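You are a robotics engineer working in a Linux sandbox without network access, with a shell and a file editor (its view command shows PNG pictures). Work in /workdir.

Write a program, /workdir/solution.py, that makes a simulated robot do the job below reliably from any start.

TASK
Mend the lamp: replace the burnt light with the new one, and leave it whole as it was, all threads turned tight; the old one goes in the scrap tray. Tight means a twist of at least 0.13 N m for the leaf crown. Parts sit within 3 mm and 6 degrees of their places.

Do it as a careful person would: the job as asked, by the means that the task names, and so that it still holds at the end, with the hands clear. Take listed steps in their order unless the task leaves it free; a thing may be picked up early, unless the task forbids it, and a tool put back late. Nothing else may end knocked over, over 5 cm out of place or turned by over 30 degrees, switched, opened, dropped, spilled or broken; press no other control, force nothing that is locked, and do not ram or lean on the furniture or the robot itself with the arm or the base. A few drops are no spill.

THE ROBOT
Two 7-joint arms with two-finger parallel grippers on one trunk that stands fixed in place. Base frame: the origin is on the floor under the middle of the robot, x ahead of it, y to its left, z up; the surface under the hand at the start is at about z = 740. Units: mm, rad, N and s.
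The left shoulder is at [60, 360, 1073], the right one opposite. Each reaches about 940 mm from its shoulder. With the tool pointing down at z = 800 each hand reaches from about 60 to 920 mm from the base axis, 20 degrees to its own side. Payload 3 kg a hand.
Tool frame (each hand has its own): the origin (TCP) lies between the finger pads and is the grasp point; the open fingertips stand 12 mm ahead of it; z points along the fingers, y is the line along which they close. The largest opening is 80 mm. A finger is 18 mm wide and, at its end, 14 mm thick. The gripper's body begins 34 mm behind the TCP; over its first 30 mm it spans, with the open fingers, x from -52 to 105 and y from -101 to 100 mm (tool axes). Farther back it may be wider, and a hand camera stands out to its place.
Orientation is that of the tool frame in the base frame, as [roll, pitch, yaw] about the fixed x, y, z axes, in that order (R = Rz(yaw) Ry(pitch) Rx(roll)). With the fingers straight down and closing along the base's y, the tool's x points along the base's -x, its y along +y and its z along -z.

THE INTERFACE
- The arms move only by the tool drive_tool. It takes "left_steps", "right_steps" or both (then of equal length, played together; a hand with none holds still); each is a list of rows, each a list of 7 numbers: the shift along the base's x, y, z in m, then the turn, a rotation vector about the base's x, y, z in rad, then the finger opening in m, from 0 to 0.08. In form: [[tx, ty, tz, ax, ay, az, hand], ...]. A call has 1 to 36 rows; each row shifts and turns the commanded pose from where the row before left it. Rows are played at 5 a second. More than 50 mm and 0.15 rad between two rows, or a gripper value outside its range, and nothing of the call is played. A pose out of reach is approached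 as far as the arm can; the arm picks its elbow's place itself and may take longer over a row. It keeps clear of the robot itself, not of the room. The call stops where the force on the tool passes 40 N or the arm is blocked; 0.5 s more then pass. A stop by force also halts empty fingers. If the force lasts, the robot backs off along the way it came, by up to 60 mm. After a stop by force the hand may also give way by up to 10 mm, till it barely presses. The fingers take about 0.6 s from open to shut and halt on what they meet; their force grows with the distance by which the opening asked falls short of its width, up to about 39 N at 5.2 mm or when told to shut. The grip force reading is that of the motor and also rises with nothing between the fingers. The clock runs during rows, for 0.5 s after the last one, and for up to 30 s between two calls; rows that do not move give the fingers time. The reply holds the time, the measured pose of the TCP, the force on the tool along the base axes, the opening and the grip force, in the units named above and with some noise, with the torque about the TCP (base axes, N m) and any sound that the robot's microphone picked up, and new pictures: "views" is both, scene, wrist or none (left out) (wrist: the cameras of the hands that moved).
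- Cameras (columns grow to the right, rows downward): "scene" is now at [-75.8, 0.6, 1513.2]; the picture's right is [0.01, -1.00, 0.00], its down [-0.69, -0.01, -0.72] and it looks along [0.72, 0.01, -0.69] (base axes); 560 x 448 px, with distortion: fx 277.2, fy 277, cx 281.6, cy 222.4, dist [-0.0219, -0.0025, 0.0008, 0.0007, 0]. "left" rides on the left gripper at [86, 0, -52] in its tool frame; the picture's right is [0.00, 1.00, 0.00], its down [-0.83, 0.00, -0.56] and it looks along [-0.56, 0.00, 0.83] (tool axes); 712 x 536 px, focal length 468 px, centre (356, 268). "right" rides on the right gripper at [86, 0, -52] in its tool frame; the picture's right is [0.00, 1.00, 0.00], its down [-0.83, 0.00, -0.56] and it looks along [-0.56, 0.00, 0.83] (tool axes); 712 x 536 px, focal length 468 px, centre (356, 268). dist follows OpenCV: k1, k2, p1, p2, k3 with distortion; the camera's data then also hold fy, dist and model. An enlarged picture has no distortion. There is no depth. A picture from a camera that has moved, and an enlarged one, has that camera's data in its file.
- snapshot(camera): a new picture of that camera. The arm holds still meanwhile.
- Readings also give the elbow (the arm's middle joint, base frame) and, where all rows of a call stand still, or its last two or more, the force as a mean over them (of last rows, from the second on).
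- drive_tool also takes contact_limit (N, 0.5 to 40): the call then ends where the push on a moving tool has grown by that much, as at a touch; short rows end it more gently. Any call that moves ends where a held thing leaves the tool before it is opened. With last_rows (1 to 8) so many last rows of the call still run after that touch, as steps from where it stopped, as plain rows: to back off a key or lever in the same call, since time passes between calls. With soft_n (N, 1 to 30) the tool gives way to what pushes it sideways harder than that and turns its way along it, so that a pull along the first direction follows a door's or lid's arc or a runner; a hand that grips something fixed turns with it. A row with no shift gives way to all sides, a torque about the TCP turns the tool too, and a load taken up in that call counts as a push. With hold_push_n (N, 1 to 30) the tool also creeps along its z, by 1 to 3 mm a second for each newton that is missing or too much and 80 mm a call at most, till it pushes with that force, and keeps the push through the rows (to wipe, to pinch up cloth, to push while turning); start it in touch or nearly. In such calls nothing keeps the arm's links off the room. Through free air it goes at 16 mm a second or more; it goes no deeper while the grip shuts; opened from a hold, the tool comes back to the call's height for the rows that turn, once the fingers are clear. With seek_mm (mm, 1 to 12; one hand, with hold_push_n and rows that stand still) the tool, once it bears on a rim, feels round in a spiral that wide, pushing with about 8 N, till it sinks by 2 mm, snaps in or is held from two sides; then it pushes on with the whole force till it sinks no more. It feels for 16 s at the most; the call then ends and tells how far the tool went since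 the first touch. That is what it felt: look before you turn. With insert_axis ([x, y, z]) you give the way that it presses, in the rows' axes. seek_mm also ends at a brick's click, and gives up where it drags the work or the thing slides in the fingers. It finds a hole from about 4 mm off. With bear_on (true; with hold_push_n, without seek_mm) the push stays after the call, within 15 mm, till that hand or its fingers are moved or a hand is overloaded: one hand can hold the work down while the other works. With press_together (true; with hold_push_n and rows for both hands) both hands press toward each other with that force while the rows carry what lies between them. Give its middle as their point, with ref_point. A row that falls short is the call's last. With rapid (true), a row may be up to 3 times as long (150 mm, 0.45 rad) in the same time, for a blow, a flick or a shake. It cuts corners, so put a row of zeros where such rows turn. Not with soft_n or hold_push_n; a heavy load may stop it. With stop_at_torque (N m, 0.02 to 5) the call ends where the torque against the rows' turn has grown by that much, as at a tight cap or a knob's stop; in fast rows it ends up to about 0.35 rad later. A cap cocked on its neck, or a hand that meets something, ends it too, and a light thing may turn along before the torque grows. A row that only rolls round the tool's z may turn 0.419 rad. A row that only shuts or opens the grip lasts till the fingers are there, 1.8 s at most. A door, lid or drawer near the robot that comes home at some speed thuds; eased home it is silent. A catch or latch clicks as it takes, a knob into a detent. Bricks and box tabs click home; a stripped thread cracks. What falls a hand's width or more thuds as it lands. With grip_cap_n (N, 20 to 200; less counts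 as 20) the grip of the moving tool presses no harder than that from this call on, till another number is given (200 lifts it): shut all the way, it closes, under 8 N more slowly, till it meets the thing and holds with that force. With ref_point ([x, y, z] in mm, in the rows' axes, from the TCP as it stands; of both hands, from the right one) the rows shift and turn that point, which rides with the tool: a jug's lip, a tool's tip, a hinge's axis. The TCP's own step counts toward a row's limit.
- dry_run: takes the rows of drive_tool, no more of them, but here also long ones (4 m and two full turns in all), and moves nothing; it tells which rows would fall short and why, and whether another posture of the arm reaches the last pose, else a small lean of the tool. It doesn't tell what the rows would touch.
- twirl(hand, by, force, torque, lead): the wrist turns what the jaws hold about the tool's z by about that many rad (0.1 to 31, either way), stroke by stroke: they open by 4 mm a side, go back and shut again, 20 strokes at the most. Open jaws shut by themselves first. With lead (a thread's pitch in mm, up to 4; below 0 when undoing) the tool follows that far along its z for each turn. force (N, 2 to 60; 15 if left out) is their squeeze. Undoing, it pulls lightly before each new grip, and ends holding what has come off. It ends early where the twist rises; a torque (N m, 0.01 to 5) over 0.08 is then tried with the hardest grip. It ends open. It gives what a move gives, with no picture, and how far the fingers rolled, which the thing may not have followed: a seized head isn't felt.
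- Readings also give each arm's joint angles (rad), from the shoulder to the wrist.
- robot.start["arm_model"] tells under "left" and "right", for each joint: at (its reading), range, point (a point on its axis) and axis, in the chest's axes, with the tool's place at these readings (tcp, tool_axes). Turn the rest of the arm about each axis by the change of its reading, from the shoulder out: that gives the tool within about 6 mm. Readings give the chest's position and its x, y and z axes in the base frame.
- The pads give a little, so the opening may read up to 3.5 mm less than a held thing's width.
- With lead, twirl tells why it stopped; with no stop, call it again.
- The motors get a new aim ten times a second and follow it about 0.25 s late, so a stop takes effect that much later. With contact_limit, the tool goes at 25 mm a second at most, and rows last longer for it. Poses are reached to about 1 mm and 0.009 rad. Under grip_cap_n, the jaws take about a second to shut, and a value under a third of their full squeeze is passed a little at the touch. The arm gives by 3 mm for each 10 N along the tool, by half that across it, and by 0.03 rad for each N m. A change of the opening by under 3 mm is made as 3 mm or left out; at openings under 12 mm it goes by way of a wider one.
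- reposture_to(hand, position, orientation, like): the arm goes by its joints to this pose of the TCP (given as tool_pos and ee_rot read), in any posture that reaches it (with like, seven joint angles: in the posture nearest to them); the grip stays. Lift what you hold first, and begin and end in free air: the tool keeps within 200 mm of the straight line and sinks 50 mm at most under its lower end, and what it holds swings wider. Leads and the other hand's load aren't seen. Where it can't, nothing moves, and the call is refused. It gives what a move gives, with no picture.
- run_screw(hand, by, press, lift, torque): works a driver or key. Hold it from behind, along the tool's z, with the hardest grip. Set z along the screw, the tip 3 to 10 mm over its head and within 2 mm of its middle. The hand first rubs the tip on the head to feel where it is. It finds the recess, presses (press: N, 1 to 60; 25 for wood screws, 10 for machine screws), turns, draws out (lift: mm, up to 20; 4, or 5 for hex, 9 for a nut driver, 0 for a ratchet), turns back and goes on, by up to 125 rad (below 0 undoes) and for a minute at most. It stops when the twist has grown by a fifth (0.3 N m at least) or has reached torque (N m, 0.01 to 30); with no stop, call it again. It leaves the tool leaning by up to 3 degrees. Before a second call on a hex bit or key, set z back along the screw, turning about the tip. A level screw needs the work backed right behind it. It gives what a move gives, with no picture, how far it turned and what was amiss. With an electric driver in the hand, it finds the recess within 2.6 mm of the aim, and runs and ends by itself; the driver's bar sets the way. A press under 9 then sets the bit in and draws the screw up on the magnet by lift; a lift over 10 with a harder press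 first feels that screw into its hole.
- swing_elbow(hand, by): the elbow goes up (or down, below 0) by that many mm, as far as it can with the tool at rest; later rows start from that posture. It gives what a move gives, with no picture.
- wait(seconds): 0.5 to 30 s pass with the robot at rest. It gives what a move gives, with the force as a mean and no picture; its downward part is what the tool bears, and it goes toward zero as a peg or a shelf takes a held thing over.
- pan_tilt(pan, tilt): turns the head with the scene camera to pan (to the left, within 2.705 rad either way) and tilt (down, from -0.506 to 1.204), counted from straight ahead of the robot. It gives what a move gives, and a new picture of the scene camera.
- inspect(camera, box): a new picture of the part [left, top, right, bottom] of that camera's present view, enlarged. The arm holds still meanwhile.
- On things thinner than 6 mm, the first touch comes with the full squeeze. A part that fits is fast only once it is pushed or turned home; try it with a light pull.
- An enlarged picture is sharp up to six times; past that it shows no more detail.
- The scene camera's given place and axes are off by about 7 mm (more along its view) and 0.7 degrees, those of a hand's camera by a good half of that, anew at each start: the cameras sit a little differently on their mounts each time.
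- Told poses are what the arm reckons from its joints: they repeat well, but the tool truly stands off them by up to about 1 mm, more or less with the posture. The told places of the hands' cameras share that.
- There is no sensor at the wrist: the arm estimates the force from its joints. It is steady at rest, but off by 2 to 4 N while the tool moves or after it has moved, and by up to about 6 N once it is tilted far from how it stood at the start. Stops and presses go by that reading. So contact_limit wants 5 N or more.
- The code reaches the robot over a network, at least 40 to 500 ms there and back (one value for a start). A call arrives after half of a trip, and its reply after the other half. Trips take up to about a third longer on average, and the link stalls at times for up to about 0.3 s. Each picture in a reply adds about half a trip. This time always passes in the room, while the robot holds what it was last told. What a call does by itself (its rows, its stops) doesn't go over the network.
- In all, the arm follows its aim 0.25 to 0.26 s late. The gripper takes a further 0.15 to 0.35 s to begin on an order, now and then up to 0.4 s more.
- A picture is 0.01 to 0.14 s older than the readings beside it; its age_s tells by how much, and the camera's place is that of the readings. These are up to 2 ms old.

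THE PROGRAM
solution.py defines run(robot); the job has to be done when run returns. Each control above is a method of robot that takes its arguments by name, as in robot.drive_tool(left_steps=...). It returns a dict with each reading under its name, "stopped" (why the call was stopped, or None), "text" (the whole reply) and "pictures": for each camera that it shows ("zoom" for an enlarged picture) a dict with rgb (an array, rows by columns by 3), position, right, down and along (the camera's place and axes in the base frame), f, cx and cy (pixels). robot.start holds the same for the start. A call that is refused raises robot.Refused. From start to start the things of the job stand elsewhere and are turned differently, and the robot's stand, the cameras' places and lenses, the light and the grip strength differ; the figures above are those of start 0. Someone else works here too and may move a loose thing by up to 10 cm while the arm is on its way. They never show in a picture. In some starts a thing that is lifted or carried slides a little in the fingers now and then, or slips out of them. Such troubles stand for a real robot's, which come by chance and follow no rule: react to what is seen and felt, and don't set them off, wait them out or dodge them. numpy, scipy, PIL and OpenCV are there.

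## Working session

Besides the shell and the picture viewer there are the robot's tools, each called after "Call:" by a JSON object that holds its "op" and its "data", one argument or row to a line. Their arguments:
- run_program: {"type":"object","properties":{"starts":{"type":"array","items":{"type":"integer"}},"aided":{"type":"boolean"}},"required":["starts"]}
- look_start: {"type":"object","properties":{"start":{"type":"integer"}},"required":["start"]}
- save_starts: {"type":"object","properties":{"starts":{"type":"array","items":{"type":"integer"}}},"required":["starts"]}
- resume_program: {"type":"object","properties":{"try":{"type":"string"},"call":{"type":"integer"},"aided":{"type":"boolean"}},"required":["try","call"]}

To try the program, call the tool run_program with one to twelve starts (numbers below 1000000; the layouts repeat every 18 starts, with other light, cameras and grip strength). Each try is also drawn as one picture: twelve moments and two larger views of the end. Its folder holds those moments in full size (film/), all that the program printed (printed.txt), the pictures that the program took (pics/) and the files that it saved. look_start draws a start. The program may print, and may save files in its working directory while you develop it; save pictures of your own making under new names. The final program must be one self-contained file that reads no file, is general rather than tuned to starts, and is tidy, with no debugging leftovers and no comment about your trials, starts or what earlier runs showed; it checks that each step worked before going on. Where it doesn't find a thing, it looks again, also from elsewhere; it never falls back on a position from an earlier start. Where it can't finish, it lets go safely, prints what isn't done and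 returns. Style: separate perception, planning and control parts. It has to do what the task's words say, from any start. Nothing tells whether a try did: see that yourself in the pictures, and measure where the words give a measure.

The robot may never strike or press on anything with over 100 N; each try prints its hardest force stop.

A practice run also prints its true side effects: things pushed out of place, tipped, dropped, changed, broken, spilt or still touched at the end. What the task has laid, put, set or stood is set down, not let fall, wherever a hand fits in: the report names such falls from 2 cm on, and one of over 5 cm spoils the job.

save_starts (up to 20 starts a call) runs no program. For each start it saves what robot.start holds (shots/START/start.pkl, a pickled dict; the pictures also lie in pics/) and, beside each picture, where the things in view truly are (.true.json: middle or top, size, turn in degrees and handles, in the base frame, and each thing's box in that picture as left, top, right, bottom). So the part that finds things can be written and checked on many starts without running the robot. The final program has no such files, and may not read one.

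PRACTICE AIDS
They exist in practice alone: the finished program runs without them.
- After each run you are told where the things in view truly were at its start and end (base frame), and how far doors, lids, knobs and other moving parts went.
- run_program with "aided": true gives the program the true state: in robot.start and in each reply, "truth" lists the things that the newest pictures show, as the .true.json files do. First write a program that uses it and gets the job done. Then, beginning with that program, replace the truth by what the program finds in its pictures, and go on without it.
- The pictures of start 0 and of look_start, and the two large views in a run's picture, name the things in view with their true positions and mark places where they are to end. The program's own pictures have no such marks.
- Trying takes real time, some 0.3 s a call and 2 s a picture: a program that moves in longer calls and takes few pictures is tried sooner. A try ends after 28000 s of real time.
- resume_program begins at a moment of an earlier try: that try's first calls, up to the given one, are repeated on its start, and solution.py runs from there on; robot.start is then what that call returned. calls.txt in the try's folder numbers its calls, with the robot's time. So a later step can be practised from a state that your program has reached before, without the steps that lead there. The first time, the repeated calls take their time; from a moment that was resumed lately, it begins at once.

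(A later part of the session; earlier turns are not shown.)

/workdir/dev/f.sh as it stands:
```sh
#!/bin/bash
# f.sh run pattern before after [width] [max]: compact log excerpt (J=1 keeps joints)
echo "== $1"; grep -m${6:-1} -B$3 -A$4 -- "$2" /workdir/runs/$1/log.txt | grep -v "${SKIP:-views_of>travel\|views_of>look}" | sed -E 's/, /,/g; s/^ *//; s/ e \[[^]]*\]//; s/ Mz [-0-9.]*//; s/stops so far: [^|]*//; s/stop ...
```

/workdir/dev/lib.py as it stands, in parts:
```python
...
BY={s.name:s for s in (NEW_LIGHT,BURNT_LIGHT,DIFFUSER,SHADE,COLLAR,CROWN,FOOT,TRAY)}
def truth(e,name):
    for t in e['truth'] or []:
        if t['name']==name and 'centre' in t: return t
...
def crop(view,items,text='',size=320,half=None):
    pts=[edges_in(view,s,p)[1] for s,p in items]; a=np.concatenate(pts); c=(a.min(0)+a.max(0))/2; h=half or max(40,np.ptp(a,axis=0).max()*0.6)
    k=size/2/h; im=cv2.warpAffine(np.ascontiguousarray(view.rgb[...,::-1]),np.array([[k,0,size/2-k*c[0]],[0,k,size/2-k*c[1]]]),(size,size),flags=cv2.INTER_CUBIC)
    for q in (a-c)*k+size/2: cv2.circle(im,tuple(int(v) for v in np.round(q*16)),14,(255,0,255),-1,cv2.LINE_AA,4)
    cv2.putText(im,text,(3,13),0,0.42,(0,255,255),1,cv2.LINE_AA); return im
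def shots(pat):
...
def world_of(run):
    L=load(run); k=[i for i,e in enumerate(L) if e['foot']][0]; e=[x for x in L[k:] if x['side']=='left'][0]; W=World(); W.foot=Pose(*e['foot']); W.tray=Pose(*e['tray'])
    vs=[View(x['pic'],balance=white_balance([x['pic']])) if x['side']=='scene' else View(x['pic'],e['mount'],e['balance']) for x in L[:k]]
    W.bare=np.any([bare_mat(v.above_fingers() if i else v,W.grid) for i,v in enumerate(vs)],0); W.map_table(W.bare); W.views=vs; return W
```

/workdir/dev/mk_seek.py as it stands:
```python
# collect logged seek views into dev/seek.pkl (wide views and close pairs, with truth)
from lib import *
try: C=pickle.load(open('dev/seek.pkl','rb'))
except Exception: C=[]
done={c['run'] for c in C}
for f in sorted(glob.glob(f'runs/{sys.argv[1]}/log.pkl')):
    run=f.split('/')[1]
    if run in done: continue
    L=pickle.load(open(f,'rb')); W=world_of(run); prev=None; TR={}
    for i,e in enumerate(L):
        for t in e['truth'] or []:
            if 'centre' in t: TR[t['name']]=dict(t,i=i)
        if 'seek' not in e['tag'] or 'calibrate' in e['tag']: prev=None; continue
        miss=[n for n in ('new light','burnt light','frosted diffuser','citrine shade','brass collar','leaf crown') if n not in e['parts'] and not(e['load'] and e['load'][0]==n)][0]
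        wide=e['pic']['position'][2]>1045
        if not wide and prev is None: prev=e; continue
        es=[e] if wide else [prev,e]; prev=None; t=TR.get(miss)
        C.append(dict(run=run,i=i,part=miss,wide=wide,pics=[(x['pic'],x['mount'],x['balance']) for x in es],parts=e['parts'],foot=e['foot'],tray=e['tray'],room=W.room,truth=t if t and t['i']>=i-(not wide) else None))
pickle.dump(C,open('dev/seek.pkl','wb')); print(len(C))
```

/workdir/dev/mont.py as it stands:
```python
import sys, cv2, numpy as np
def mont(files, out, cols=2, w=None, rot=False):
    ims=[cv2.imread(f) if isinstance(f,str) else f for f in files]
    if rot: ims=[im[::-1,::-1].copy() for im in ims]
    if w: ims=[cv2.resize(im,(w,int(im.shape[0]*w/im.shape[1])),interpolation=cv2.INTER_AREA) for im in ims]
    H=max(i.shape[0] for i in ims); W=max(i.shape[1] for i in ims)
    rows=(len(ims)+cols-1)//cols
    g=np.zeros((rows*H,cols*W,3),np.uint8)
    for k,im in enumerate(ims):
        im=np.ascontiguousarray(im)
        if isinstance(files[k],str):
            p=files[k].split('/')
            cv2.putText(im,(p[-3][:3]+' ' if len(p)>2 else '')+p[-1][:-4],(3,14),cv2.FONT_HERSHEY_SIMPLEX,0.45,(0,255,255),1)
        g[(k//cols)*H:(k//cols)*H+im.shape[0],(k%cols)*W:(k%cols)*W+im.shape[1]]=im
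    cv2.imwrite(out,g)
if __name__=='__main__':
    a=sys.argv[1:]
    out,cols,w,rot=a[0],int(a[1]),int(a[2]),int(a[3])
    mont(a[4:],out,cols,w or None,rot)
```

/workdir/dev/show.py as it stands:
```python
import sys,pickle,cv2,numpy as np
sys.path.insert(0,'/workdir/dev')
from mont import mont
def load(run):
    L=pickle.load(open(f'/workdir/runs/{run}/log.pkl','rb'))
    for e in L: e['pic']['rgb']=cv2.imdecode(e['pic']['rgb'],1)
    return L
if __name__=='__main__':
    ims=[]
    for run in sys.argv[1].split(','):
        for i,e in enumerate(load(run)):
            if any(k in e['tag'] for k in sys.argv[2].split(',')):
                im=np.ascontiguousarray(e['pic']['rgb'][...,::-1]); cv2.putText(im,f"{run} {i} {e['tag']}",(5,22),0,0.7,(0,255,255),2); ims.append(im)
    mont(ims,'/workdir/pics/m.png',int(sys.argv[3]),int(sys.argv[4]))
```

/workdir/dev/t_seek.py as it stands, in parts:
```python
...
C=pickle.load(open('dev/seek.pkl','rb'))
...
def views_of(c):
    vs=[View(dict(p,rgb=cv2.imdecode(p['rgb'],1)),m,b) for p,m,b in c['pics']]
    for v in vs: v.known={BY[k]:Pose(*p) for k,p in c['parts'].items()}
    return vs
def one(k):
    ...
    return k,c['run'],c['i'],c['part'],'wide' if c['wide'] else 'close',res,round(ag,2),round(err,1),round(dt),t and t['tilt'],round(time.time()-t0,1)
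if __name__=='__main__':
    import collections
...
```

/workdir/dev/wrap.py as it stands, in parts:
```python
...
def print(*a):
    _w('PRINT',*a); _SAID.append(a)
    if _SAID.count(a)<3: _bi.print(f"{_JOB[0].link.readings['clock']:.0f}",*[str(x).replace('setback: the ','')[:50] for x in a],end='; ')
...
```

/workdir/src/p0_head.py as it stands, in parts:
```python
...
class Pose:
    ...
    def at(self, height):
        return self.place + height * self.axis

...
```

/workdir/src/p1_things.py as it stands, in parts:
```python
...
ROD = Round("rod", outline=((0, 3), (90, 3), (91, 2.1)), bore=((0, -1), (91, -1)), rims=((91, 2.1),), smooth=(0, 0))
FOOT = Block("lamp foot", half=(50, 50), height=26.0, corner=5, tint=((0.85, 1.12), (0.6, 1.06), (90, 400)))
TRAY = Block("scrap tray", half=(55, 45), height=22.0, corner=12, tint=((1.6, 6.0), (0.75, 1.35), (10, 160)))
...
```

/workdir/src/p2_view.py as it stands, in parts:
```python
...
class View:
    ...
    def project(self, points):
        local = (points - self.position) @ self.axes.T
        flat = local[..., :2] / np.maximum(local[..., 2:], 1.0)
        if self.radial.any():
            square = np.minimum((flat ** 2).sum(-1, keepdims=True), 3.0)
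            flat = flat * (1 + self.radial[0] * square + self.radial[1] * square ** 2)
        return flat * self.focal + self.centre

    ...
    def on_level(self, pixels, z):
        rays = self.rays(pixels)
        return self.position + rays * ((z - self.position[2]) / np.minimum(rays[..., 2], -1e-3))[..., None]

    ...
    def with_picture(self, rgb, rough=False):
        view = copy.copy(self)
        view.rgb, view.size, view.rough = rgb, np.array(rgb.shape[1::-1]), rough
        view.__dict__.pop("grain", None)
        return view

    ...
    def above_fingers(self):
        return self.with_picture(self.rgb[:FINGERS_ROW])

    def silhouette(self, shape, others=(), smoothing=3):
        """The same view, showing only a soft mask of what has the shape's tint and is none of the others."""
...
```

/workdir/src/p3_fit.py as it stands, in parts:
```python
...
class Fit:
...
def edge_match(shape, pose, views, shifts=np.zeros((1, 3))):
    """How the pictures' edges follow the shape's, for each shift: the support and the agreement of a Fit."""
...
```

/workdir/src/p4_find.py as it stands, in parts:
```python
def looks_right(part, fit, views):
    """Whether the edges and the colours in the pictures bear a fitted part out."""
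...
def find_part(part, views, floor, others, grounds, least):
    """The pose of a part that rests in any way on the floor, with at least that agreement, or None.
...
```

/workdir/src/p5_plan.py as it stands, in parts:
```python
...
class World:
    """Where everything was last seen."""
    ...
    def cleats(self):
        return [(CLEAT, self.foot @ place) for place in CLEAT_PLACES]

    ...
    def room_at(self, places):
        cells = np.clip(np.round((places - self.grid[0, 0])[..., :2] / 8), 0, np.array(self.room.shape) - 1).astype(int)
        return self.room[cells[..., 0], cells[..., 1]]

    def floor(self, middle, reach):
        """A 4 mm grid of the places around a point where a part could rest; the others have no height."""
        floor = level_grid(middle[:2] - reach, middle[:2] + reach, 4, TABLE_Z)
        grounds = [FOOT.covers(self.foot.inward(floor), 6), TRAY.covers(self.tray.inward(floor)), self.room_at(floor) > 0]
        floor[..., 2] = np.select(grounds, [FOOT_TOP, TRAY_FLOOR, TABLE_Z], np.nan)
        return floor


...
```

Call:
{"op": "run_program", "data": {
  "starts": [200,201,202,203,204,205,206,207,208,209,210,211],
  "aided": true
}}

```text
start 200: the program ran to its end; ended at 945 s after 474 calls; force stops 0; side effects: none; picture: runs/032_start200/film.png
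truly, at the start (base frame, mm): citrine shade middle [685.0, 110.0, 804.0], turned -90.0 degrees; brass collar middle [685.0, 110.0, 842.0], turned -90.0 degrees; new light middle [752.0, -86.0, 748.0], turned 58.0 degrees; leaf crown middle [685.0, 110.0, 871.0], turned -90.0 degrees; scrap tray top [644.0, -128.0, 744.0], turned 126.0 degrees; marble lamp foot middle [685.0, 110.0, 800.0], turned -90.0 degrees; scrap tray middle [644.0, -128.0, 751.0], turned 126.0 degrees
truly, at the end (base frame, mm): citrine shade middle [686.0, 110.0, 804.0], turned -9.0 degrees; brass collar middle [686.0, 110.0, 842.0], turned -92.0 degrees; leaf crown middle [685.0, 110.0, 871.0], turned 16.0 degrees; burnt light middle [644.0, -129.0, 752.0], turned 8.0 degrees; scrap tray top [644.0, -128.0, 744.0], turned 126.0 degrees
254 DROP frosted diffuser [752.0, 380.0, 839.0]; 550 DROP citrine shade [659.0, 147.0, 932.0]; 938 done: the lamp is mended;

start 201: the program ran to its end; ended at 912 s after 452 calls; force stops 0; side effects: none; picture: runs/032_start201/film.png
truly, at the start (base frame, mm): citrine shade middle [785.0, 10.0, 804.0], turned -90.0 degrees; brass collar middle [785.0, 10.0, 842.0], turned -90.0 degrees; new light middle [649.0, -51.0, 748.0], turned 151.0 degrees; leaf crown middle [785.0, 10.0, 871.0], turned -90.0 degrees; scrap tray top [761.0, -230.0, 744.0], turned -56.0 degrees; scrap tray middle [761.0, -230.0, 751.0], turned -56.0 degrees
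truly, at the end (base frame, mm): citrine shade middle [786.0, 10.0, 804.0], turned -87.0 degrees; brass collar middle [786.0, 9.0, 842.0], turned -86.0 degrees; leaf crown middle [785.0, 10.0, 871.0], turned 16.0 degrees; burnt light middle [762.0, -230.0, 752.0], turned -17.0 degrees; scrap tray top [761.0, -230.0, 744.0], turned -56.0 degrees
193 DROP brass collar [753.0, 188.0, 799.0]; 528 DROP new light [737.0, -9.0, 901.0]; 905 done: the lamp is mended;

start 202: the program ran to its end; ended at 2436 s after 1070 calls; force stops 0; side effects: pine collar on the floor; picture: runs/032_start202/film.png
truly, at the start (base frame, mm): citrine shade middle [785.0, 160.0, 804.0], turned -90.0 degrees; brass collar middle [785.0, 160.0, 842.0], turned -90.0 degrees; new light middle [645.0, 48.0, 748.0], turned 108.0 degrees; leaf crown middle [785.0, 160.0, 871.0], turned -90.0 degrees; scrap tray top [775.0, -90.0, 744.0], turned -90.0 degrees; scrap tray middle [775.0, -90.0, 751.0], turned -90.0 degrees
truly, at the end (base frame, mm): citrine shade middle [786.0, 161.0, 804.0], turned -90.0 degrees; new light middle [645.0, 48.0, 748.0], turned 108.0 degrees; leaf crown middle [706.0, 308.0, 762.0], turned 161.0 degrees; scrap tray top [775.0, -90.0, 744.0], turned -90.0 degrees
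165 DROP brass collar [674.0, 180.0, 875.0]; 407 brass collar isn't to be seen; 712 brass collar isn't to be seen; 2429 not done: take off the brass collar; take off the citrine sh;

start 203: the program ran to its end; ended at 688 s after 367 calls; force stops 0; side effects: none; picture: runs/032_start203/film.png
truly, at the start (base frame, mm): citrine shade middle [735.0, 110.0, 804.0], turned -90.0 degrees; brass collar middle [735.0, 110.0, 842.0], turned -90.0 degrees; new light middle [754.0, -18.0, 748.0], turned 24.0 degrees; leaf crown middle [735.0, 110.0, 871.0], turned -90.0 degrees; scrap tray top [725.0, -140.0, 744.0], turned -90.0 degrees; scrap tray middle [725.0, -140.0, 751.0], turned -90.0 degrees
truly, at the end (base frame, mm): citrine shade middle [735.0, 110.0, 804.0], turned -91.0 degrees; brass collar middle [735.0, 109.0, 842.0], turned -91.0 degrees; leaf crown middle [735.0, 110.0, 871.0], turned 19.0 degrees; burnt light middle [725.0, -141.0, 752.0], turned -8.0 degrees; scrap tray top [725.0, -140.0, 744.0], turned -90.0 degrees
336 new light isn't where it was; 682 done: the lamp is mended;

start 204: the program ran to its end; ended at 993 s after 464 calls; force stops 0; side effects: none; picture: runs/032_start204/film.png
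truly, at the start (base frame, mm): citrine shade middle [635.0, 160.0, 804.0], turned -90.0 degrees; brass collar middle [635.0, 160.0, 842.0], turned -90.0 degrees; new light middle [523.0, 114.0, 748.0], turned 66.0 degrees; leaf crown middle [635.0, 160.0, 871.0], turned -90.0 degrees; scrap tray top [519.0, -16.0, 744.0], turned -107.0 degrees; scrap tray middle [519.0, -16.0, 751.0], turned -107.0 degrees; marble lamp foot middle [635.0, 160.0, 800.0], turned -90.0 degrees
truly, at the end (base frame, mm): citrine shade middle [635.0, 160.0, 804.0], turned -90.0 degrees; brass collar middle [635.0, 159.0, 842.0], turned -90.0 degrees; leaf crown middle [635.0, 160.0, 871.0], turned 16.0 degrees; burnt light middle [512.0, -4.0, 752.0], turned 5.0 degrees; scrap tray top [519.0, -16.0, 744.0], turned -107.0 degrees
462 DROP new light [604.0, 149.0, 900.0]; 536 DROP new light [539.0, 72.0, 818.0]; 986 done: the lamp is mended;

start 205: the program ran to its end; ended at 895 s after 490 calls; force stops 0; side effects: none; picture: runs/032_start205/film.png
truly, at the start (base frame, mm): citrine shade middle [685.0, 10.0, 804.0], turned -90.0 degrees; brass collar middle [685.0, 10.0, 842.0], turned -90.0 degrees; new light middle [596.0, 124.0, 748.0], turned -78.0 degrees; leaf crown middle [685.0, 10.0, 871.0], turned -90.0 degrees; scrap tray top [675.0, -240.0, 744.0], turned -90.0 degrees; scrap tray middle [675.0, -240.0, 751.0], turned -90.0 degrees; marble lamp foot middle [685.0, 10.0, 800.0], turned -90.0 degrees
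truly, at the end (base frame, mm): citrine shade middle [685.0, 10.0, 804.0], turned -89.0 degrees; brass collar middle [685.0, 10.0, 842.0], turned -90.0 degrees; leaf crown middle [685.0, 10.0, 871.0], turned -33.0 degrees; burnt light middle [675.0, -233.0, 752.0], turned 10.0 degrees; scrap tray top [675.0, -241.0, 744.0], turned -90.0 degrees
146 DROP leaf crown [667.0, -15.0, 922.0]; 436 new light isn't where it was; 669 DROP leaf crown [613.0, -24.0, 861.0]; 888 done: the lamp is mended;

start 206: the program ran to its end; ended at 827 s after 415 calls; force stops 0; side effects: none; picture: runs/032_start206/film.png
truly, at the start (base frame, mm): citrine shade middle [635.0, 160.0, 804.0], turned -90.0 degrees; brass collar middle [635.0, 160.0, 842.0], turned -90.0 degrees; new light middle [675.0, 40.0, 748.0], turned -130.0 degrees; leaf crown middle [635.0, 160.0, 871.0], turned -90.0 degrees; scrap tray top [598.0, -68.0, 744.0], turned 178.0 degrees; scrap tray middle [598.0, -68.0, 751.0], turned 178.0 degrees; marble lamp foot middle [635.0, 160.0, 800.0], turned -90.0 degrees
truly, at the end (base frame, mm): citrine shade middle [635.0, 161.0, 804.0], turned -90.0 degrees; brass collar middle [635.0, 160.0, 842.0], turned -95.0 degrees; leaf crown middle [635.0, 160.0, 871.0], turned 112.0 degrees; burnt light middle [597.0, -68.0, 752.0], turned 92.0 degrees; scrap tray top [598.0, -68.0, 744.0], turned 178.0 degrees
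151 DROP leaf crown [566.0, 300.0, 900.0]; 220 DROP leaf crown [603.0, 293.0, 812.0]; 821 done: the lamp is mended;

start 207: the program ran to its end; ended at 780 s after 462 calls; force stops 0; side effects: none; picture: runs/032_start207/film.png
truly, at the start (base frame, mm): citrine shade middle [735.0, 110.0, 804.0], turned -90.0 degrees; brass collar middle [735.0, 110.0, 842.0], turned -90.0 degrees; new light middle [821.0, 6.0, 748.0], turned -62.0 degrees; leaf crown middle [735.0, 110.0, 871.0], turned -90.0 degrees; scrap tray top [704.0, -53.0, 744.0], turned -88.0 degrees; scrap tray middle [704.0, -53.0, 751.0], turned -88.0 degrees; marble lamp foot middle [735.0, 110.0, 800.0], turned -90.0 degrees
truly, at the end (base frame, mm): citrine shade middle [736.0, 111.0, 804.0], turned -90.0 degrees; brass collar middle [736.0, 110.0, 842.0], turned -150.0 degrees; leaf crown middle [735.0, 110.0, 871.0], turned 15.0 degrees; burnt light middle [704.0, -53.0, 752.0], turned -21.0 degrees; scrap tray top [704.0, -53.0, 744.0], turned -89.0 degrees
157 DROP brass collar [729.0, 284.0, 799.0]; 480 DROP brass collar [735.0, 111.0, 900.0]; 535 brass collar isn't where it was; 775 done: the lamp is mended;

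start 208: the program ran to its end; ended at 996 s after 478 calls; force stops 0; side effects: none; picture: runs/032_start208/film.png
truly, at the start (base frame, mm): citrine shade middle [785.0, 160.0, 804.0], turned -90.0 degrees; brass collar middle [785.0, 160.0, 842.0], turned -90.0 degrees; new light middle [835.0, 42.0, 748.0], turned -44.0 degrees; leaf crown middle [785.0, 160.0, 871.0], turned -90.0 degrees; scrap tray top [676.0, -25.0, 744.0], turned -130.0 degrees; scrap tray middle [676.0, -25.0, 751.0], turned -130.0 degrees; marble lamp foot middle [785.0, 160.0, 800.0], turned -90.0 degrees
truly, at the end (base frame, mm): citrine shade middle [786.0, 160.0, 804.0], turned -88.0 degrees; brass collar middle [785.0, 160.0, 842.0], turned -90.0 degrees; leaf crown middle [785.0, 160.0, 871.0], turned 23.0 degrees; burnt light middle [683.0, -17.0, 752.0], turned -8.0 degrees; scrap tray top [677.0, -25.0, 744.0], turned -130.0 degrees
463 DROP frosted diffuser [783.0, 191.0, 936.0]; 557 DROP frosted diffuser [767.0, 200.0, 933.0]; 662 citrine shade isn't where it was; 990 done: the lamp is mended;

start 209: the program ran to its end; ended at 1672 s after 1015 calls; force stops 0; side effects: none; picture: runs/032_start209/film.png
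truly, at the start (base frame, mm): citrine shade middle [785.0, 10.0, 804.0], turned -90.0 degrees; brass collar middle [785.0, 10.0, 842.0], turned -90.0 degrees; new light middle [654.0, -220.0, 748.0], turned -146.0 degrees; leaf crown middle [785.0, 10.0, 871.0], turned -90.0 degrees; scrap tray top [807.0, -127.0, 744.0], turned -109.0 degrees
truly, at the end (base frame, mm): citrine shade middle [785.0, 9.0, 804.0], turned -89.0 degrees; brass collar middle [785.0, 9.0, 842.0], turned -89.0 degrees; new light middle [654.0, -220.0, 748.0], turned -146.0 degrees; leaf crown middle [719.0, 79.0, 754.0], turned 39.0 degrees; scrap tray top [807.0, -127.0, 744.0], turned -109.0 degrees
124 DROP leaf crown [748.0, 40.0, 900.0]; 309 leaf crown isn't to be seen; 473 leaf crown isn't to be seen; 1668 not done: take off the leaf crown; take off the brass collar;

start 210: the program ran to its end; ended at 754 s after 430 calls; force stops 0; side effects: none; picture: runs/032_start210/film.png
truly, at the start (base frame, mm): citrine shade middle [735.0, 60.0, 804.0], turned -90.0 degrees; brass collar middle [735.0, 60.0, 842.0], turned -90.0 degrees; new light middle [714.0, -68.0, 748.0], turned -120.0 degrees; leaf crown middle [735.0, 60.0, 871.0], turned -90.0 degrees; scrap tray top [669.0, -157.0, 744.0], turned -1.0 degrees; scrap tray middle [669.0, -157.0, 751.0], turned -1.0 degrees; marble lamp foot middle [735.0, 60.0, 800.0], turned -90.0 degrees
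truly, at the end (base frame, mm): citrine shade middle [735.0, 60.0, 804.0], turned -93.0 degrees; brass collar middle [735.0, 61.0, 842.0], turned -91.0 degrees; leaf crown middle [735.0, 60.0, 871.0], turned 17.0 degrees; burnt light middle [669.0, -158.0, 752.0], turned 138.0 degrees; scrap tray top [670.0, -159.0, 744.0], turned -1.0 degrees
291 DROP burnt light [673.0, -61.0, 833.0]; 429 DROP frosted diffuser [663.0, 91.0, 950.0]; 748 done: the lamp is mended;

start 211: the program ran to its end; ended at 921 s after 485 calls; force stops 1, the hardest at 40 N; side effects: none; picture: runs/032_start211/film.png
truly, at the start (base frame, mm): citrine shade middle [635.0, 160.0, 804.0], turned -90.0 degrees; brass collar middle [635.0, 160.0, 842.0], turned -90.0 degrees; new light middle [687.0, 60.0, 748.0], turned 112.0 degrees; leaf crown middle [635.0, 160.0, 871.0], turned -90.0 degrees; scrap tray top [508.0, 22.0, 744.0], turned 142.0 degrees; scrap tray middle [508.0, 22.0, 751.0], turned 142.0 degrees; marble lamp foot middle [635.0, 160.0, 800.0], turned -90.0 degrees
truly, at the end (base frame, mm): citrine shade middle [635.0, 161.0, 804.0], turned -90.0 degrees; brass collar middle [635.0, 160.0, 842.0], turned -90.0 degrees; leaf crown middle [635.0, 160.0, 871.0], turned -88.0 degrees; burnt light middle [508.0, 22.0, 752.0], turned 54.0 degrees; scrap tray top [508.0, 22.0, 744.0], turned 142.0 degrees
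176 DROP leaf crown [579.0, 273.0, 900.0]; 228 DROP leaf crown [586.0, 307.0, 802.0]; 268 leaf crown isn't where it was; 488 burnt light didn't come out; 914 done: the lamp is mended;
```

```bash
cd /workdir; SKIP="views_of>travel" dev/f.sh 032_start209 "DROP" 0 16 150 1; dev/f.sh 032_start211 "didn't come out" 20 1 190 1; cat dev/pick.py
```

```text
== 032_start209
PRINT setback: the DROP leaf crown [748.0,40.0,900.0]
#81 125 l recover>set_opening [748.5,39.7,900.2] 2.85 0.002 F [-0.7,0.2,-1.0] g 30.0 
#82 127 l recover>feel [748.3,39.9,914.5] 2.85 0.002 F [-0.7,0.3,-1.2] g 30.0 
#85 PIC 11 locate>look_at_lamp>views_of>look
SEE sight_foot lamp foot [784.9,9.2,740.0] tilt 0.0  ERR [-0.1,0.2] z 740.0 tilt 0 ag [] 0.1s
SEE find_on_rod leaf crown None ag [0.59] 0.5s
#88 PIC 12 locate>seek>views_of>look
SEE find_part leaf crown None ag [] 2.0s
#91 PIC 13 locate>seek>views_of>look
SEE find_part leaf crown None ag [] 1.8s
#94 PIC 14 locate>seek>views_of>look
SEE find_part leaf crown None ag [] 0.1s
== 032_start211
#259 450 l close_in>centre [635.6,163.3,784.7] -1.64 0.724 F [-0.4,-0.4,-1.0] g 45.8 
#260 452 l grasp>set_opening [635.4,163.2,784.7] -1.64 0.724 F [-1.3,-0.4,-1.0] g 26.8 
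#262 458 r pick>pull_light [656.5,91.3,791.0] 0.67 0.801 F [-1.6,0.8,-1.0] g 80.0 
#263 460 r pull_light>feel [656.9,91.8,782.4] 0.67 0.801 F [-0.4,1.1,-1.4] g 80.0 row 8: TOUCHQ [0.379,1.012,0.218,1.358,-2.412,0.003,-0.979] [342.0,-227.9,1171.9]
#264 462 r pull_light>feel [657.5,90.8,782.3] 0.67 0.805 F [-0.2,1.6,-1.5] g 80.0 row 4: TOUCHQ [0.367,1.014,0.234,1.36,-2.426,0.01,-0.974] [342.8,-231.0,1172.1]
#265 466 r pull_light>bear_down [658.7,93.6,781.0] 0.67 0.814 F [-1.0,2.9,24.1] g 80.0 right_still pressing with: 24
#266 467 l pull_light>strain [635.4,163.3,784.6] -1.64 0.722 F [1.9,0.4,-3.9] g 26.8 right_still pressing with: 24
#267 468 l pull_light>strain [635.4,163.3,784.6] -1.64 0.722 F [3.4,0.5,-9.0] g 26.8 right_still pressing with: 24
#268 470 l pull_light>strain [635.3,163.3,784.6] -1.64 0.722 F [4.3,0.6,-11.7] g 26.8 right_still pressing with: 24
#269 471 l pull_light>strain [635.0,163.2,784.9] -1.64 0.719 F [5.0,0.6,-15.5] g 26.8 right_still pressing with: 24
#270 472 l pull_light>strain [634.6,163.0,785.2] -1.64 0.721 F [-0.4,2.9,-0.1] g 26.8 | row 3: the force on the tool passed its limit at 40 N (the readings are from
#271 473 l pull_light>tug [634.8,162.3,786.7] -1.64 0.714 F [0.6,0.0,-8.9] g 26.8 
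#272 474 l pull_light>tug [635.1,162.8,785.1] -1.64 0.722 F [0.2,2.4,-4.9] g 26.8 
#273 475 l pick>pull_light [635.1,162.9,785.0] -1.64 0.721 F [0.1,2.2,-4.9] g 26.8 
#274 476 l release>ease [635.1,162.9,784.9] -1.64 0.721 F [0.0,2.0,-4.8] g 26.8 
#275 478 l release>set_opening [635.2,162.9,784.9] -1.64 0.723 F [-0.3,0.4,0.1] g 45.8 
#276 479 r pull_light>rise_off [659.7,93.7,786.9] 0.67 0.814 F [0.4,1.1,-2.7] g 80.0 
#277 480 r pull_light>rise_off [659.4,93.7,792.8] 0.67 0.814 F [-1.5,1.7,-2.4] g 80.0 
#278 483 r pick>pull_light [603.1,50.3,853.3] 0.67 0.816 F [-0.4,3.3,-2.4] g 80.0 
#280 488 r go_home>travel [398.8,-500.5,1090.2] -1.23 0.012 F [0.3,1.3,-1.1] g 80.0 
PRINT setback: the burnt light didn't come out
#281 489 l recover>set_opening [635.1,162.8,784.8] -1.64 0.723 F [-0.2,-0.4,-1.4] g 75.8 
import sys,cv2,numpy as np
sys.path.insert(0,'/workdir/dev')
from show import load; from mont import mont
ims=[];C={}
for a in sys.argv[3:]:
    run,ii=a.split(':')
    if run not in C: C[run]=load(run)
    for i in ii.split(','):
        e=C[run][int(i)]; im=np.ascontiguousarray(e['pic']['rgb'][...,::-1]); cv2.putText(im,f"{run} {i} {e['tag']}",(5,22),0,0.7,(0,255,255),2); ims.append(im)
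mont(ims,'/workdir/pics/m.png',int(sys.argv[1]),int(sys.argv[2]))
```

```bash
cd /workdir && python dev/pick.py 2 640 032_start209:11,12; grep -m1 "#270" runs/032_start211/log.txt | cut -c1-500; grep -m1 "#262" runs/032_start211/log.txt | cut -c1-500; grep -c "passed its limit" runs/02[258]*/log.txt runs/031*/log.txt | grep -v ":0"
```

```text
#270 472 l pull_light>strain [634.6, 163.0, 785.2] -1.64 0.721 e [-0.9, -0.2, -7.5] F [-0.4, 2.9, -0.1] Mz 0.17 g 26.8 stops so far: 1, the hardest at 40 N | stopped in row 3 (right hand): the force on the tool passed its limit at 40 N (the readings are from Q [1.075, 1.1, -1.052, 1.911, 1.77, 1.48, 0.71] [266.1, 130.1, 1179.9]
#262 458 r pick>pull_light [656.5, 91.3, 791.0] 0.67 0.801 e [-0.5, 0.2, 0.2] F [-1.6, 0.8, -1.0] Mz -0.22 g 80.0  Q [0.391, 0.99, 0.201, 1.37, -2.398, -0.007, -0.977] [339.2, -227.0, 1179.1]
runs/022_start103/log.txt:2
runs/022_start105/log.txt:1
```

View /workdir/pics/m.png

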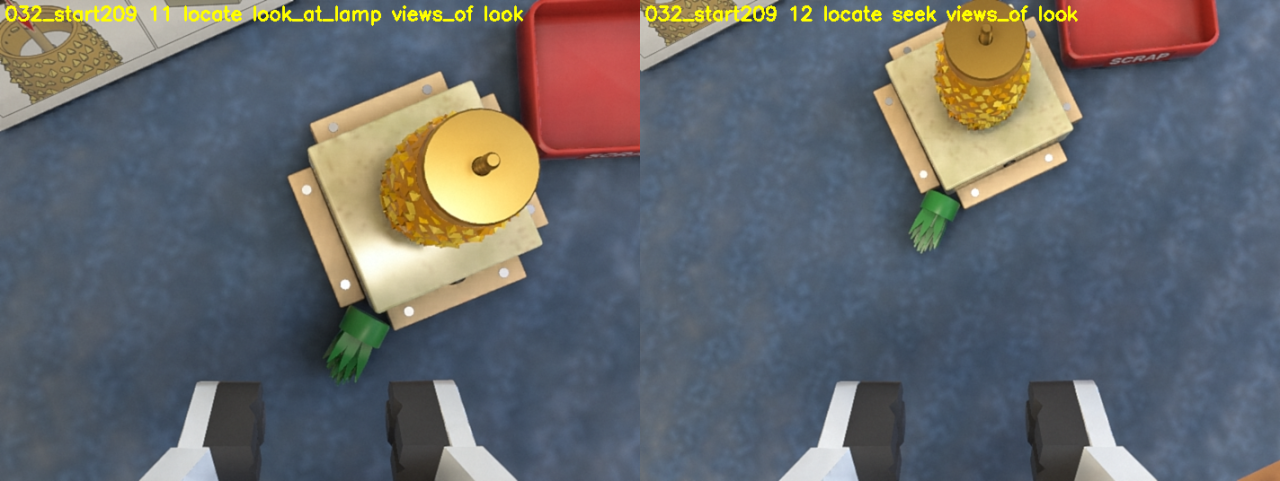

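```bash
cd /workdir && cat > dev/t_one.py <<'E'
# t_one.py 'part' run i[,j] [reach]: rerun find_part on logged views around the truth, listing all fits
from lib import *
import lib
part=BY[sys.argv[1]]; run=sys.argv[2]; ii=[int(i) for i in sys.argv[3].split(',')]
E=[e for e in shots(run) if e['i'] in ii]; e=E[-1]; W=world_of(run); W.parts=e['parts']; W.foot=e['foot']; W.tray=e['tray']; t=truth(e,part.name); print(t and (t['centre'],t['tilt']))
F=[]; _f=fits_near
def fn(p,spot,views):
    r=_f(p,spot,views); F.extend((f,views) for f in r); print('spot',spot,[(round(f.support),round(f.agreement,2),round(np.degrees(f.pose.tilt)),bool(looks_right(p,f,views[:len(views)//2]))) for f in r]); return r
lib.fits_near=fn
mid=np.array(t['centre']) if t else e['view'].on_level(e['view'].centre,740)
p=find_part(part,[x['view'] for x in E],W.floor(mid+[17,-23,0],260 if len(E)==1 else 45),[*W.parts.items(),*W.cleats(),(ROD,W.rod)],[(FOOT,W.foot),(TRAY,W.tray)],0.4)
print(p and (p.at(part.height/2),np.degrees(p.tilt)))
F.sort(key=lambda x:-x[0].support)
mont([crop(v.with_picture(v.rgb.astype(np.uint8),v.rough),[(part,f.pose)],f'{f.support:.0f} {f.agreement:.2f}') for f,vs in F[:2] for v in vs] or [e['view'].silhouette(part).rgb.astype(np.uint8)],'pics/m.png',4,300)
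E
python dev/t_one.py 'leaf crown' 032_start209 12
```

```text
([719.0, 79.0, 754.0], 89)
spot [724.  72. 740.] [(-1, np.float64(0.19), 0, False), (-1, np.float64(0.19), 180, False), (12, np.float64(0.3), 88, True), (9, np.float64(0.29), 28, True)]
None
```

View /workdir/pics/m.png

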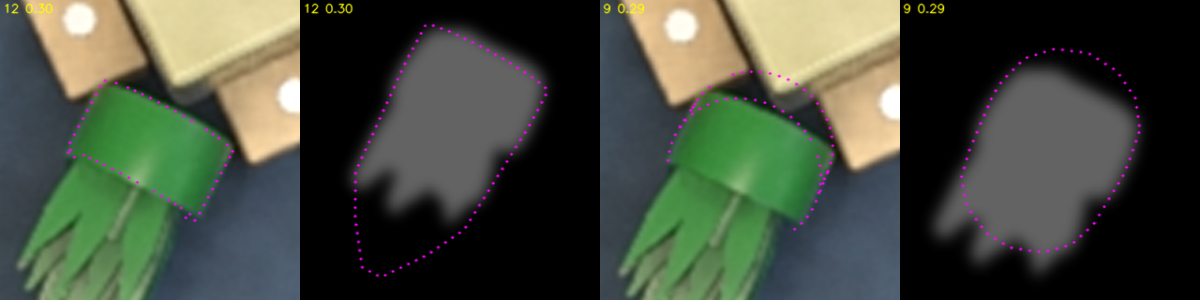

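```bash
cd /workdir && sed -i "s/    if run in done: continue/    if run in done or run in ('027_start165',) or run[:3] in ('029','030','031'): continue/" dev/mk_seek.py && python dev/mk_seek.py '0[23]*' && cat > dev/t_miss.py <<'E'
from t_seek import *
ims=[]
for k in map(int,sys.argv[1:]):
    c=C[k]; part=BY[c['part']]; v=views_of(c)[-1]; t=c['truth']; p=v.project(np.array(t['centre'])).astype(int)
    im=cv2.copyMakeBorder(v.rgb[...,::-1],80,80,80,80,0)[p[1]:p[1]+160,p[0]:p[0]+160]; im=cv2.resize(im,(320,320),interpolation=cv2.INTER_CUBIC)
    cv2.putText(im,f"{k} {c['part']} {t['tilt']}",(3,15),0,0.5,(0,255,255),1); ims.append(im)
mont(ims,'pics/m.png',5,256)
E
python dev/t_miss.py 82 237 248 713 15
```

```text
Traceback (most recent call last):
  File "/workdir/dev/mk_seek.py", line 9, in <module>
    L=pickle.load(open(f,'rb')); W=world_of(run); prev=None; TR={}
                                   ~~~~~~~~^^^^^
  File "/workdir/dev/lib.py", line 41, in world_of
    vs=[View(x['pic'],balance=white_balance([x['pic']])) if x['side']=='scene' else View(x['pic'],e['mount'],e['balance']) for x in L[:k]]
                                                                                    ~~~~^^^^^^^^^^^^^^^^^^^^^^^^^^^^^^^^^^
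  File "src/p2_view.py", line 26, in __init__
    self.position = self.told.outward(mount[:3])
                                      ~~~~~^^^^
TypeError: 'NoneType' object is not subscriptable
python3.13: can't open file '/workdir/dev/t_miss.py': [Errno 2] No such file or directory
```

```bash
cd /workdir && sed -i "s/e=\[x for x in L\[k:\] if x\['side'\]=='left'\]\[0\]/e=[x for x in L[k:] if x['side']==L[k-1]['side'] and x['mount'] is not None][0]/" dev/lib.py && python dev/mk_seek.py '0[23]*'; cat > dev/t_miss.py <<'E'
from t_seek import *
ims=[]
for k in map(int,sys.argv[1:]):
    c=C[k]; part=BY[c['part']]; v=views_of(c)[-1]; t=c['truth']; p=v.project(np.array(t['centre'])).astype(int)
    im=cv2.copyMakeBorder(v.rgb[...,::-1],80,80,80,80,0)[p[1]:p[1]+160,p[0]:p[0]+160]; im=cv2.resize(im,(320,320),interpolation=cv2.INTER_CUBIC)
    cv2.putText(im,f"{k} {c['part']} {t['tilt']}",(3,15),0,0.5,(0,255,255),1); ims.append(im)
mont(ims,'pics/m.png',5,256)
E
python dev/t_miss.py 82 237 248 713 15
```

```text
2242
```

View /workdir/pics/m.png

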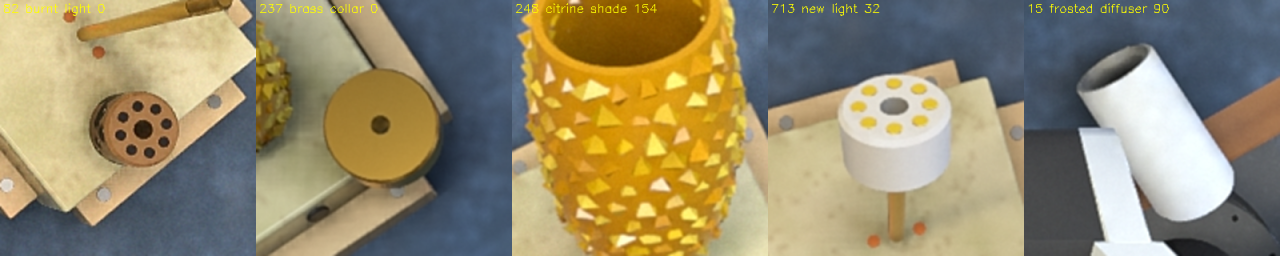

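```bash
cd /workdir && sed -i 's/round(f.agreement,2)/round(float(f.agreement),2)/' dev/t_one.py && python dev/t_one.py 'burnt light' 020_start8 47; cp pics/m.png pics/m1.png; python dev/t_one.py 'brass collar' 021_start2 60; python -c "
import cv2,numpy as np
a,b=cv2.imread('pics/m1.png'),cv2.imread('pics/m.png'); w=max(a.shape[1],b.shape[1]); cv2.imwrite('pics/m.png',np.vstack([cv2.copyMakeBorder(x,0,0,0,w-x.shape[1],0) for x in (a,b)]))"
```

```text
([623.0, 122.0, 776.0], 0)
spot [624. 127. 768.] [(30, 0.38, 0, True), (30, 0.39, 180, True), (18, 0.33, 91, False), (26, 0.4, 179, True)]
None
([640.0, 69.0, 775.0], 0)
spot [649.  86. 768.] [(18, 0.29, 0, False), (-13, 0.15, 180, False), (-7, 0.16, 82, False), (10, 0.26, 26, False)]
spot [645. 122. 768.] [(-25, 0.08, 0, False), (-31, 0.06, 180, False), (-14, 0.12, 90, False)]
spot [677.  74. 768.] [(-34, 0.03, 0, False), (-40, 0.05, 180, False), (-14, 0.11, 82, False)]
spot [705.  70. 768.] [(-21, 0.01, 0, False), (-33, 0.0, 180, False), (-12, 0.03, 90, False)]
spot [665. 142. 768.] [(-28, 0.05, 0, False), (-39, 0.05, 180, False), (-7, 0.08, 90, False)]
spot [653.  58. 768.] [(18, 0.29, 0, False), (-13, 0.15, 180, False), (-19, 0.07, 88, False), (16, 0.29, 1, False)]
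spot [625. 102. 740.] [(-32, 0.04, 0, False), (-42, 0.04, 180, False), (-4, 0.18, 94, False)]
spot [637. 150. 768.] [(-29, 0.06, 0, False), (-38, 0.06, 180, False), (-14, 0.12, 84, False)]
None
```

View /workdir/pics/m.png

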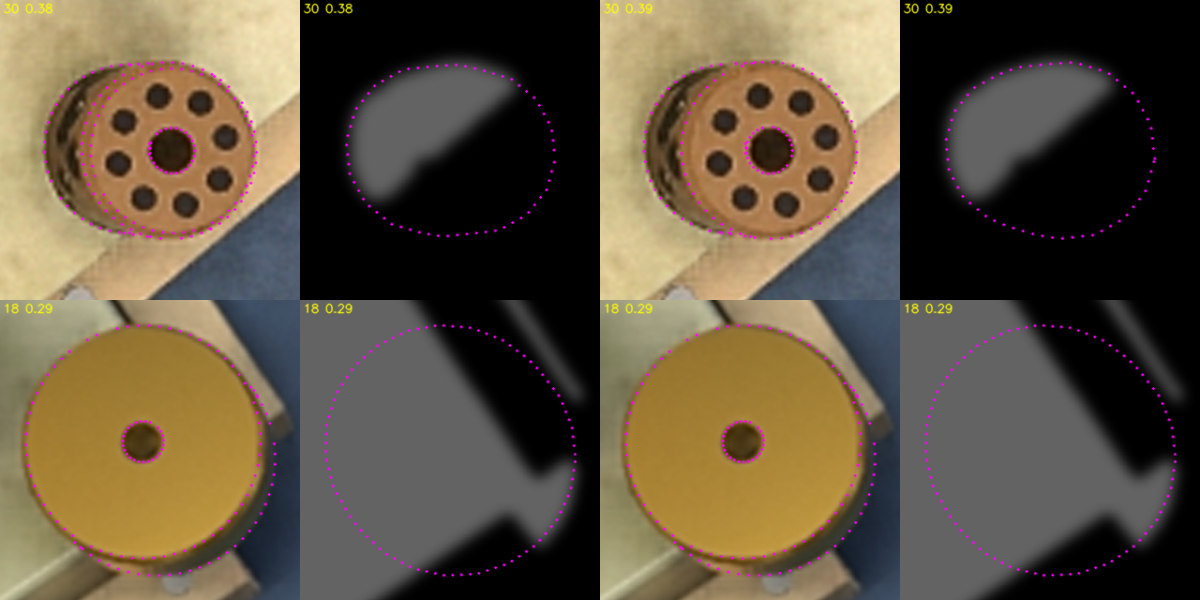

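```bash
cd /workdir && cat > dev/t_seek2.py <<'E'
# all candidate fits of find_part on a deduplicated set, with combined and plain agreement
from t_seek import *
import collections
F=[]; _f=fits_near
def fn(p,spot,views): r=_f(p,spot,views); F.extend(r); return r
lib.fits_near=fn
def subset():
    seen=collections.Counter(); ks=[]
    for k,c in enumerate(C):
        if c['run'][:3]=='022': continue
        t=c['truth']; key=(c['run'],c['part'],c['wide'],t and tuple(np.round(np.array(t['centre'])/20)))
        seen[key]+=1
        easy=t and c['part']=='new light' and c['i']<16
        if seen[key]<=(3 if t else 5) and not(easy and k%4): ks.append(k)
    return ks
def two(k):
    F.clear(); r=one(k); c=C[k]; part=BY[c['part']]; t=c['truth']; vs=[v.above_fingers() for v in views_of(c)]; out=[]; W=World(); W.room=c['room']
    for f in F:
        if f.agreement<0.2: continue
        mid=f.pose.at(part.height/2); err=np.linalg.norm(mid-t['centre']) if t else 999; a=np.degrees(f.pose.tilt); dt=min(abs(a-t['tilt']),abs(180-a-t['tilt'])) if t else 0
        out.append((round(float(f.support)),round(float(f.agreement),2),round(float(edge_match(part,f.pose,vs)[1][0]),2),bool(_lr(part,Fit(f.pose,0,1),vs)),round(err),round(dt),int(W.room_at(mid)),round(np.hypot(*(mid-c['foot'][0])[:2]))))
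    return r,out
from t_seek import _lr
if __name__=='__main__':
    ks=subset(); print(len(ks),flush=True); pickle.dump(Pool(2).map(two,ks,1),open(f'dev/seek_{sys.argv[1]}.pkl','wb'))
E
nohup python dev/t_seek2.py a > /tmp/s2.out 2>&1 &
sleep 45; cat /tmp/s2.out; cd /workdir; grep -A3 -m1 "#270" runs/032_start211/log.txt | head -1 | cut -c1-120; dev/f.sh 032_start211 "#281" 0 30 150 1 | grep "pull_light"
```

```text
637
#270 472 l pull_light>strain [634.6, 163.0, 785.2] -1.64 0.721 e [-0.9, -0.2, -7.5] F [-0.4, 2.9, -0.1] Mz 0.17 g 26.8 s
#286 PIC 48 scrap>pick>pull_light>close_in>look
#287 499 l pull_light>close_in [635.1,163.2,884.8] -1.73 0.717 F [-0.5,-0.6,-1.1] g 45.8 
#291 512 r pick>pull_light [655.5,93.3,790.8] 0.72 0.814 F [-0.6,1.7,-1.4] g 80.0 
#292 514 r pull_light>feel [655.2,93.6,781.3] 0.71 0.815 F [0.1,1.3,-1.5] g 80.0 | row 8: TOUCHQ [0.227,1.065,0.401,1.37,-2.407,0.028,-1.154] [358.0,-
#293 516 r pull_light>feel [655.5,94.0,781.3] 0.72 0.814 F [0.5,2.6,-2.0] g 80.0 | row 4: TOUCHQ [0.229,1.065,0.398,1.368,-2.402,0.026,-1.155] [358.0,
#294 520 r pull_light>bear_down [657.0,95.1,779.8] 0.71 0.829 F [0.0,1.4,24.1] g 80.0 right_still pressing with: 24 | 
#295 521 l pull_light>strain [635.2,163.2,785.7] -1.74 0.719 F [5.1,-0.4,-2.5] g 26.5 right_still pressing with: 24 | 
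#296 522 l pull_light>strain [635.2,163.2,785.7] -1.74 0.717 F [7.0,-0.5,-7.4] g 26.5 right_still pressing with: 24 | 
#297 524 l pull_light>strain [635.0,163.2,785.7] -1.74 0.715 F [7.3,-0.3,-9.8] g 26.5 right_still pressing with: 24 | 
#298 525 l pull_light>strain [635.0,163.2,785.7] -1.74 0.715 F [9.4,-0.3,-15.0] g 26.5 right_still pressing with: 24 | 
#299 526 l pull_light>strain [635.3,162.7,793.6] -1.73 0.717 F [-0.9,-0.3,-1.3] g 26.5 right_still pressing with: 24 | heard: pop | 
#300 527 l pull_light>tug [635.2,162.8,798.2] -1.73 0.717 F [-0.2,0.2,-1.6] g 26.5 right_still pressing with: 24 | 
#301 528 r pull_light>rise_off [657.0,94.7,780.3] 0.72 0.824 F [-0.3,2.6,15.3] g 80.0 
#302 530 r pull_light>rise_off [656.2,93.6,780.6] 0.72 0.818 F [0.0,2.1,6.0] g 80.0 
#303 531 r pull_light>rise_off [655.4,93.4,782.6] 0.72 0.814 F [-0.6,2.3,-2.4] g 80.0 
#304 532 r pull_light>rise_off [655.2,93.3,788.5] 0.72 0.814 F [-0.7,2.7,-2.6] g 80.0 
#305 534 r pick>pull_light [602.3,46.9,848.3] 0.72 0.816 F [-0.4,1.1,-1.4] g 80.0 
```

```bash
cd /workdir && python - <<'E'
import glob,re,ast
out=[]
for f in sorted(glob.glob('runs/02[5-8]*/log.txt')+glob.glob('runs/03*/log.txt')):
    F=[];F0=None;res=''
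    for a in open(f):
        if 'grasp>set_opening' in a: F0=ast.literal_eval(re.search(r' F (\[[^]]*\])',a).group(1))
        if 'pull_light>strain' in a:
            F.append(ast.literal_eval(re.search(r' F (\[[^]]*\])',a).group(1))); res='pop' if 'pop' in a else ''; res+='STOP'*('passed its' in a)
        elif F:
            m=min(F,key=lambda x:x[2]); out.append((round(F0[2]-m[2],1),len(F),f[5:-8].replace('_start',':'),res)); F=[]
print(len(out)); print(sorted(out)[-22:]); print([o for o in out if o[3]!='pop'])
E
```

```text
61
[(13.4, 5, '031:188', 'pop'), (13.5, 6, '025:138', 'pop'), (13.7, 4, '025:133', 'pop'), (13.7, 4, '028:181', 'pop'), (13.8, 5, '032:204', 'pop'), (13.8, 6, '027:167', 'pop'), (13.9, 4, '027:163', 'pop'), (13.9, 6, '032:210', 'pop'), (14.0, 6, '027:153', 'pop'), (14.2, 5, '027:168', 'pop'), (14.2, 5, '032:200', 'pop'), (14.3, 6, '031:187', 'pop'), (14.5, 5, '031:186', 'pop'), (14.5, 5, '032:211', 'STOP'), (15.2, 7, '028:177', 'pop'), (15.2, 7, '031:192', 'pop'), (15.4, 5, '032:211', 'pop'), (15.4, 6, '026:153', 'pop'), (15.5, 5, '032:206', 'pop'), (15.9, 7, '026:154', 'pop'), (17.4, 6, '027:157', 'pop'), (17.4, 8, '032:201', 'pop')]
[(14.5, 5, '032:211', 'STOP')]
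```

```bash
cd /workdir && cat > dev/t_roll.py <<'E'
import glob,re,ast,numpy as np,collections
R=collections.defaultdict(list)
for f in sorted(glob.glob('runs/0[23]*/log.txt')):
    L=open(f).read().splitlines()
    for i,a in enumerate(L):
        m=re.match(r'PRINT setback: the (DROP )?(\w+ \w+) (slipped|\[.*\])',a)
        if not m: continue
        p=ast.literal_eval(m.group(3)) if m.group(1) else ast.literal_eval(re.search(r'\[[^]]*\]',[x for x in L[:i] if ' Q ' in x][-1]).group(0))
        d='LOST'
        for b in L[i+1:]:
            if "isn't to be seen" in b: break
            s=re.search(r'SEE (find_again|find_on_rod|find_part) '+m.group(2)+r' (\[[^]]*\]).*ERR (\[[^]]*\])',b)
            if s and np.hypot(*ast.literal_eval(s.group(3)))<30: d=int(np.hypot(*(np.array(ast.literal_eval(s.group(2)))-p)[:2])); break
        R[m.group(2),'drop' if m.group(1) else 'slip'].append((int(p[2]),d))
for k,v in sorted(R.items()): print(*k,' '.join(f'{z}:{d}' for z,d in sorted(v,key=lambda x:x[0])))
E
python dev/t_roll.py; cat /tmp/s2.out; ls dev/seek_a.pkl
```

```text
brass collar drop 798:6 799:12 799:41 799:1 800:11 819:25 866:3 866:6 875:LOST 884:59 892:147 900:LOST 900:33 900:31 900:64 900:33 900:48 900:177 900:125 950:271
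brass collar slip 794:1 794:3 799:28 800:3 804:40 894:2 900:51
burnt light drop 774:3 801:33 803:133 829:49 833:41 838:50 847:35 856:16 860:94 873:133 890:68 891:26 891:59 893:4 895:89 895:47 897:169 898:LOST 898:132 898:103 917:243 925:5 927:51 928:572 929:110
burnt light slip 842:57 900:158
citrine shade drop 816:11 821:115 838:88 839:75 839:1 840:140 840:47 840:25 840:61 840:92 853:267 854:118 859:125 895:87 896:14 932:557 932:265 932:268 933:167 933:7 933:131 933:252 933:237 933:409 944:LOST 950:130 950:181 950:46 950:51 950:LOST 950:153 977:142 1010:LOST
citrine shade slip 808:55 815:57 817:12 821:21 836:6 838:2 839:56 840:154 844:7 845:7 912:87 926:0 950:152
frosted diffuser drop 799:34 839:89 840:82 841:103 853:44 881:170 881:52 881:44 897:55 902:29 906:10 922:528 923:41 931:12 932:114 932:LOST 933:9 936:88 939:56 939:94 950:79
frosted diffuser slip 805:11 806:27 806:LOST 839:42 839:14 840:34 883:20 902:62
leaf crown drop 802:23 812:37 815:19 815:4 819:14 841:15 847:10 851:11 852:22 859:5 861:35 876:55 879:117 891:15 897:20 900:71 900:19 900:120 900:18 900:144 900:68 900:26 900:66 906:163 922:118
leaf crown slip 795:12 800:LOST 826:9 898:LOST
new light drop 786:10 800:8 806:27 818:15 891:16 891:20 891:31 891:LOST 891:44 892:32 900:73 900:62 900:116 900:98 900:93 901:30 901:148 901:44 910:16 929:141
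637ls: cannot access 'dev/seek_a.pkl': No such file or directory
```

```bash
cd /workdir && for i in $(seq 56); do [ -f dev/seek_a.pkl ] && break; sleep 10; done; ls -la dev/seek_a.pkl; cat /tmp/s2.out
```

```text
637ls: cannot access 'dev/seek_a.pkl': No such file or directory
```

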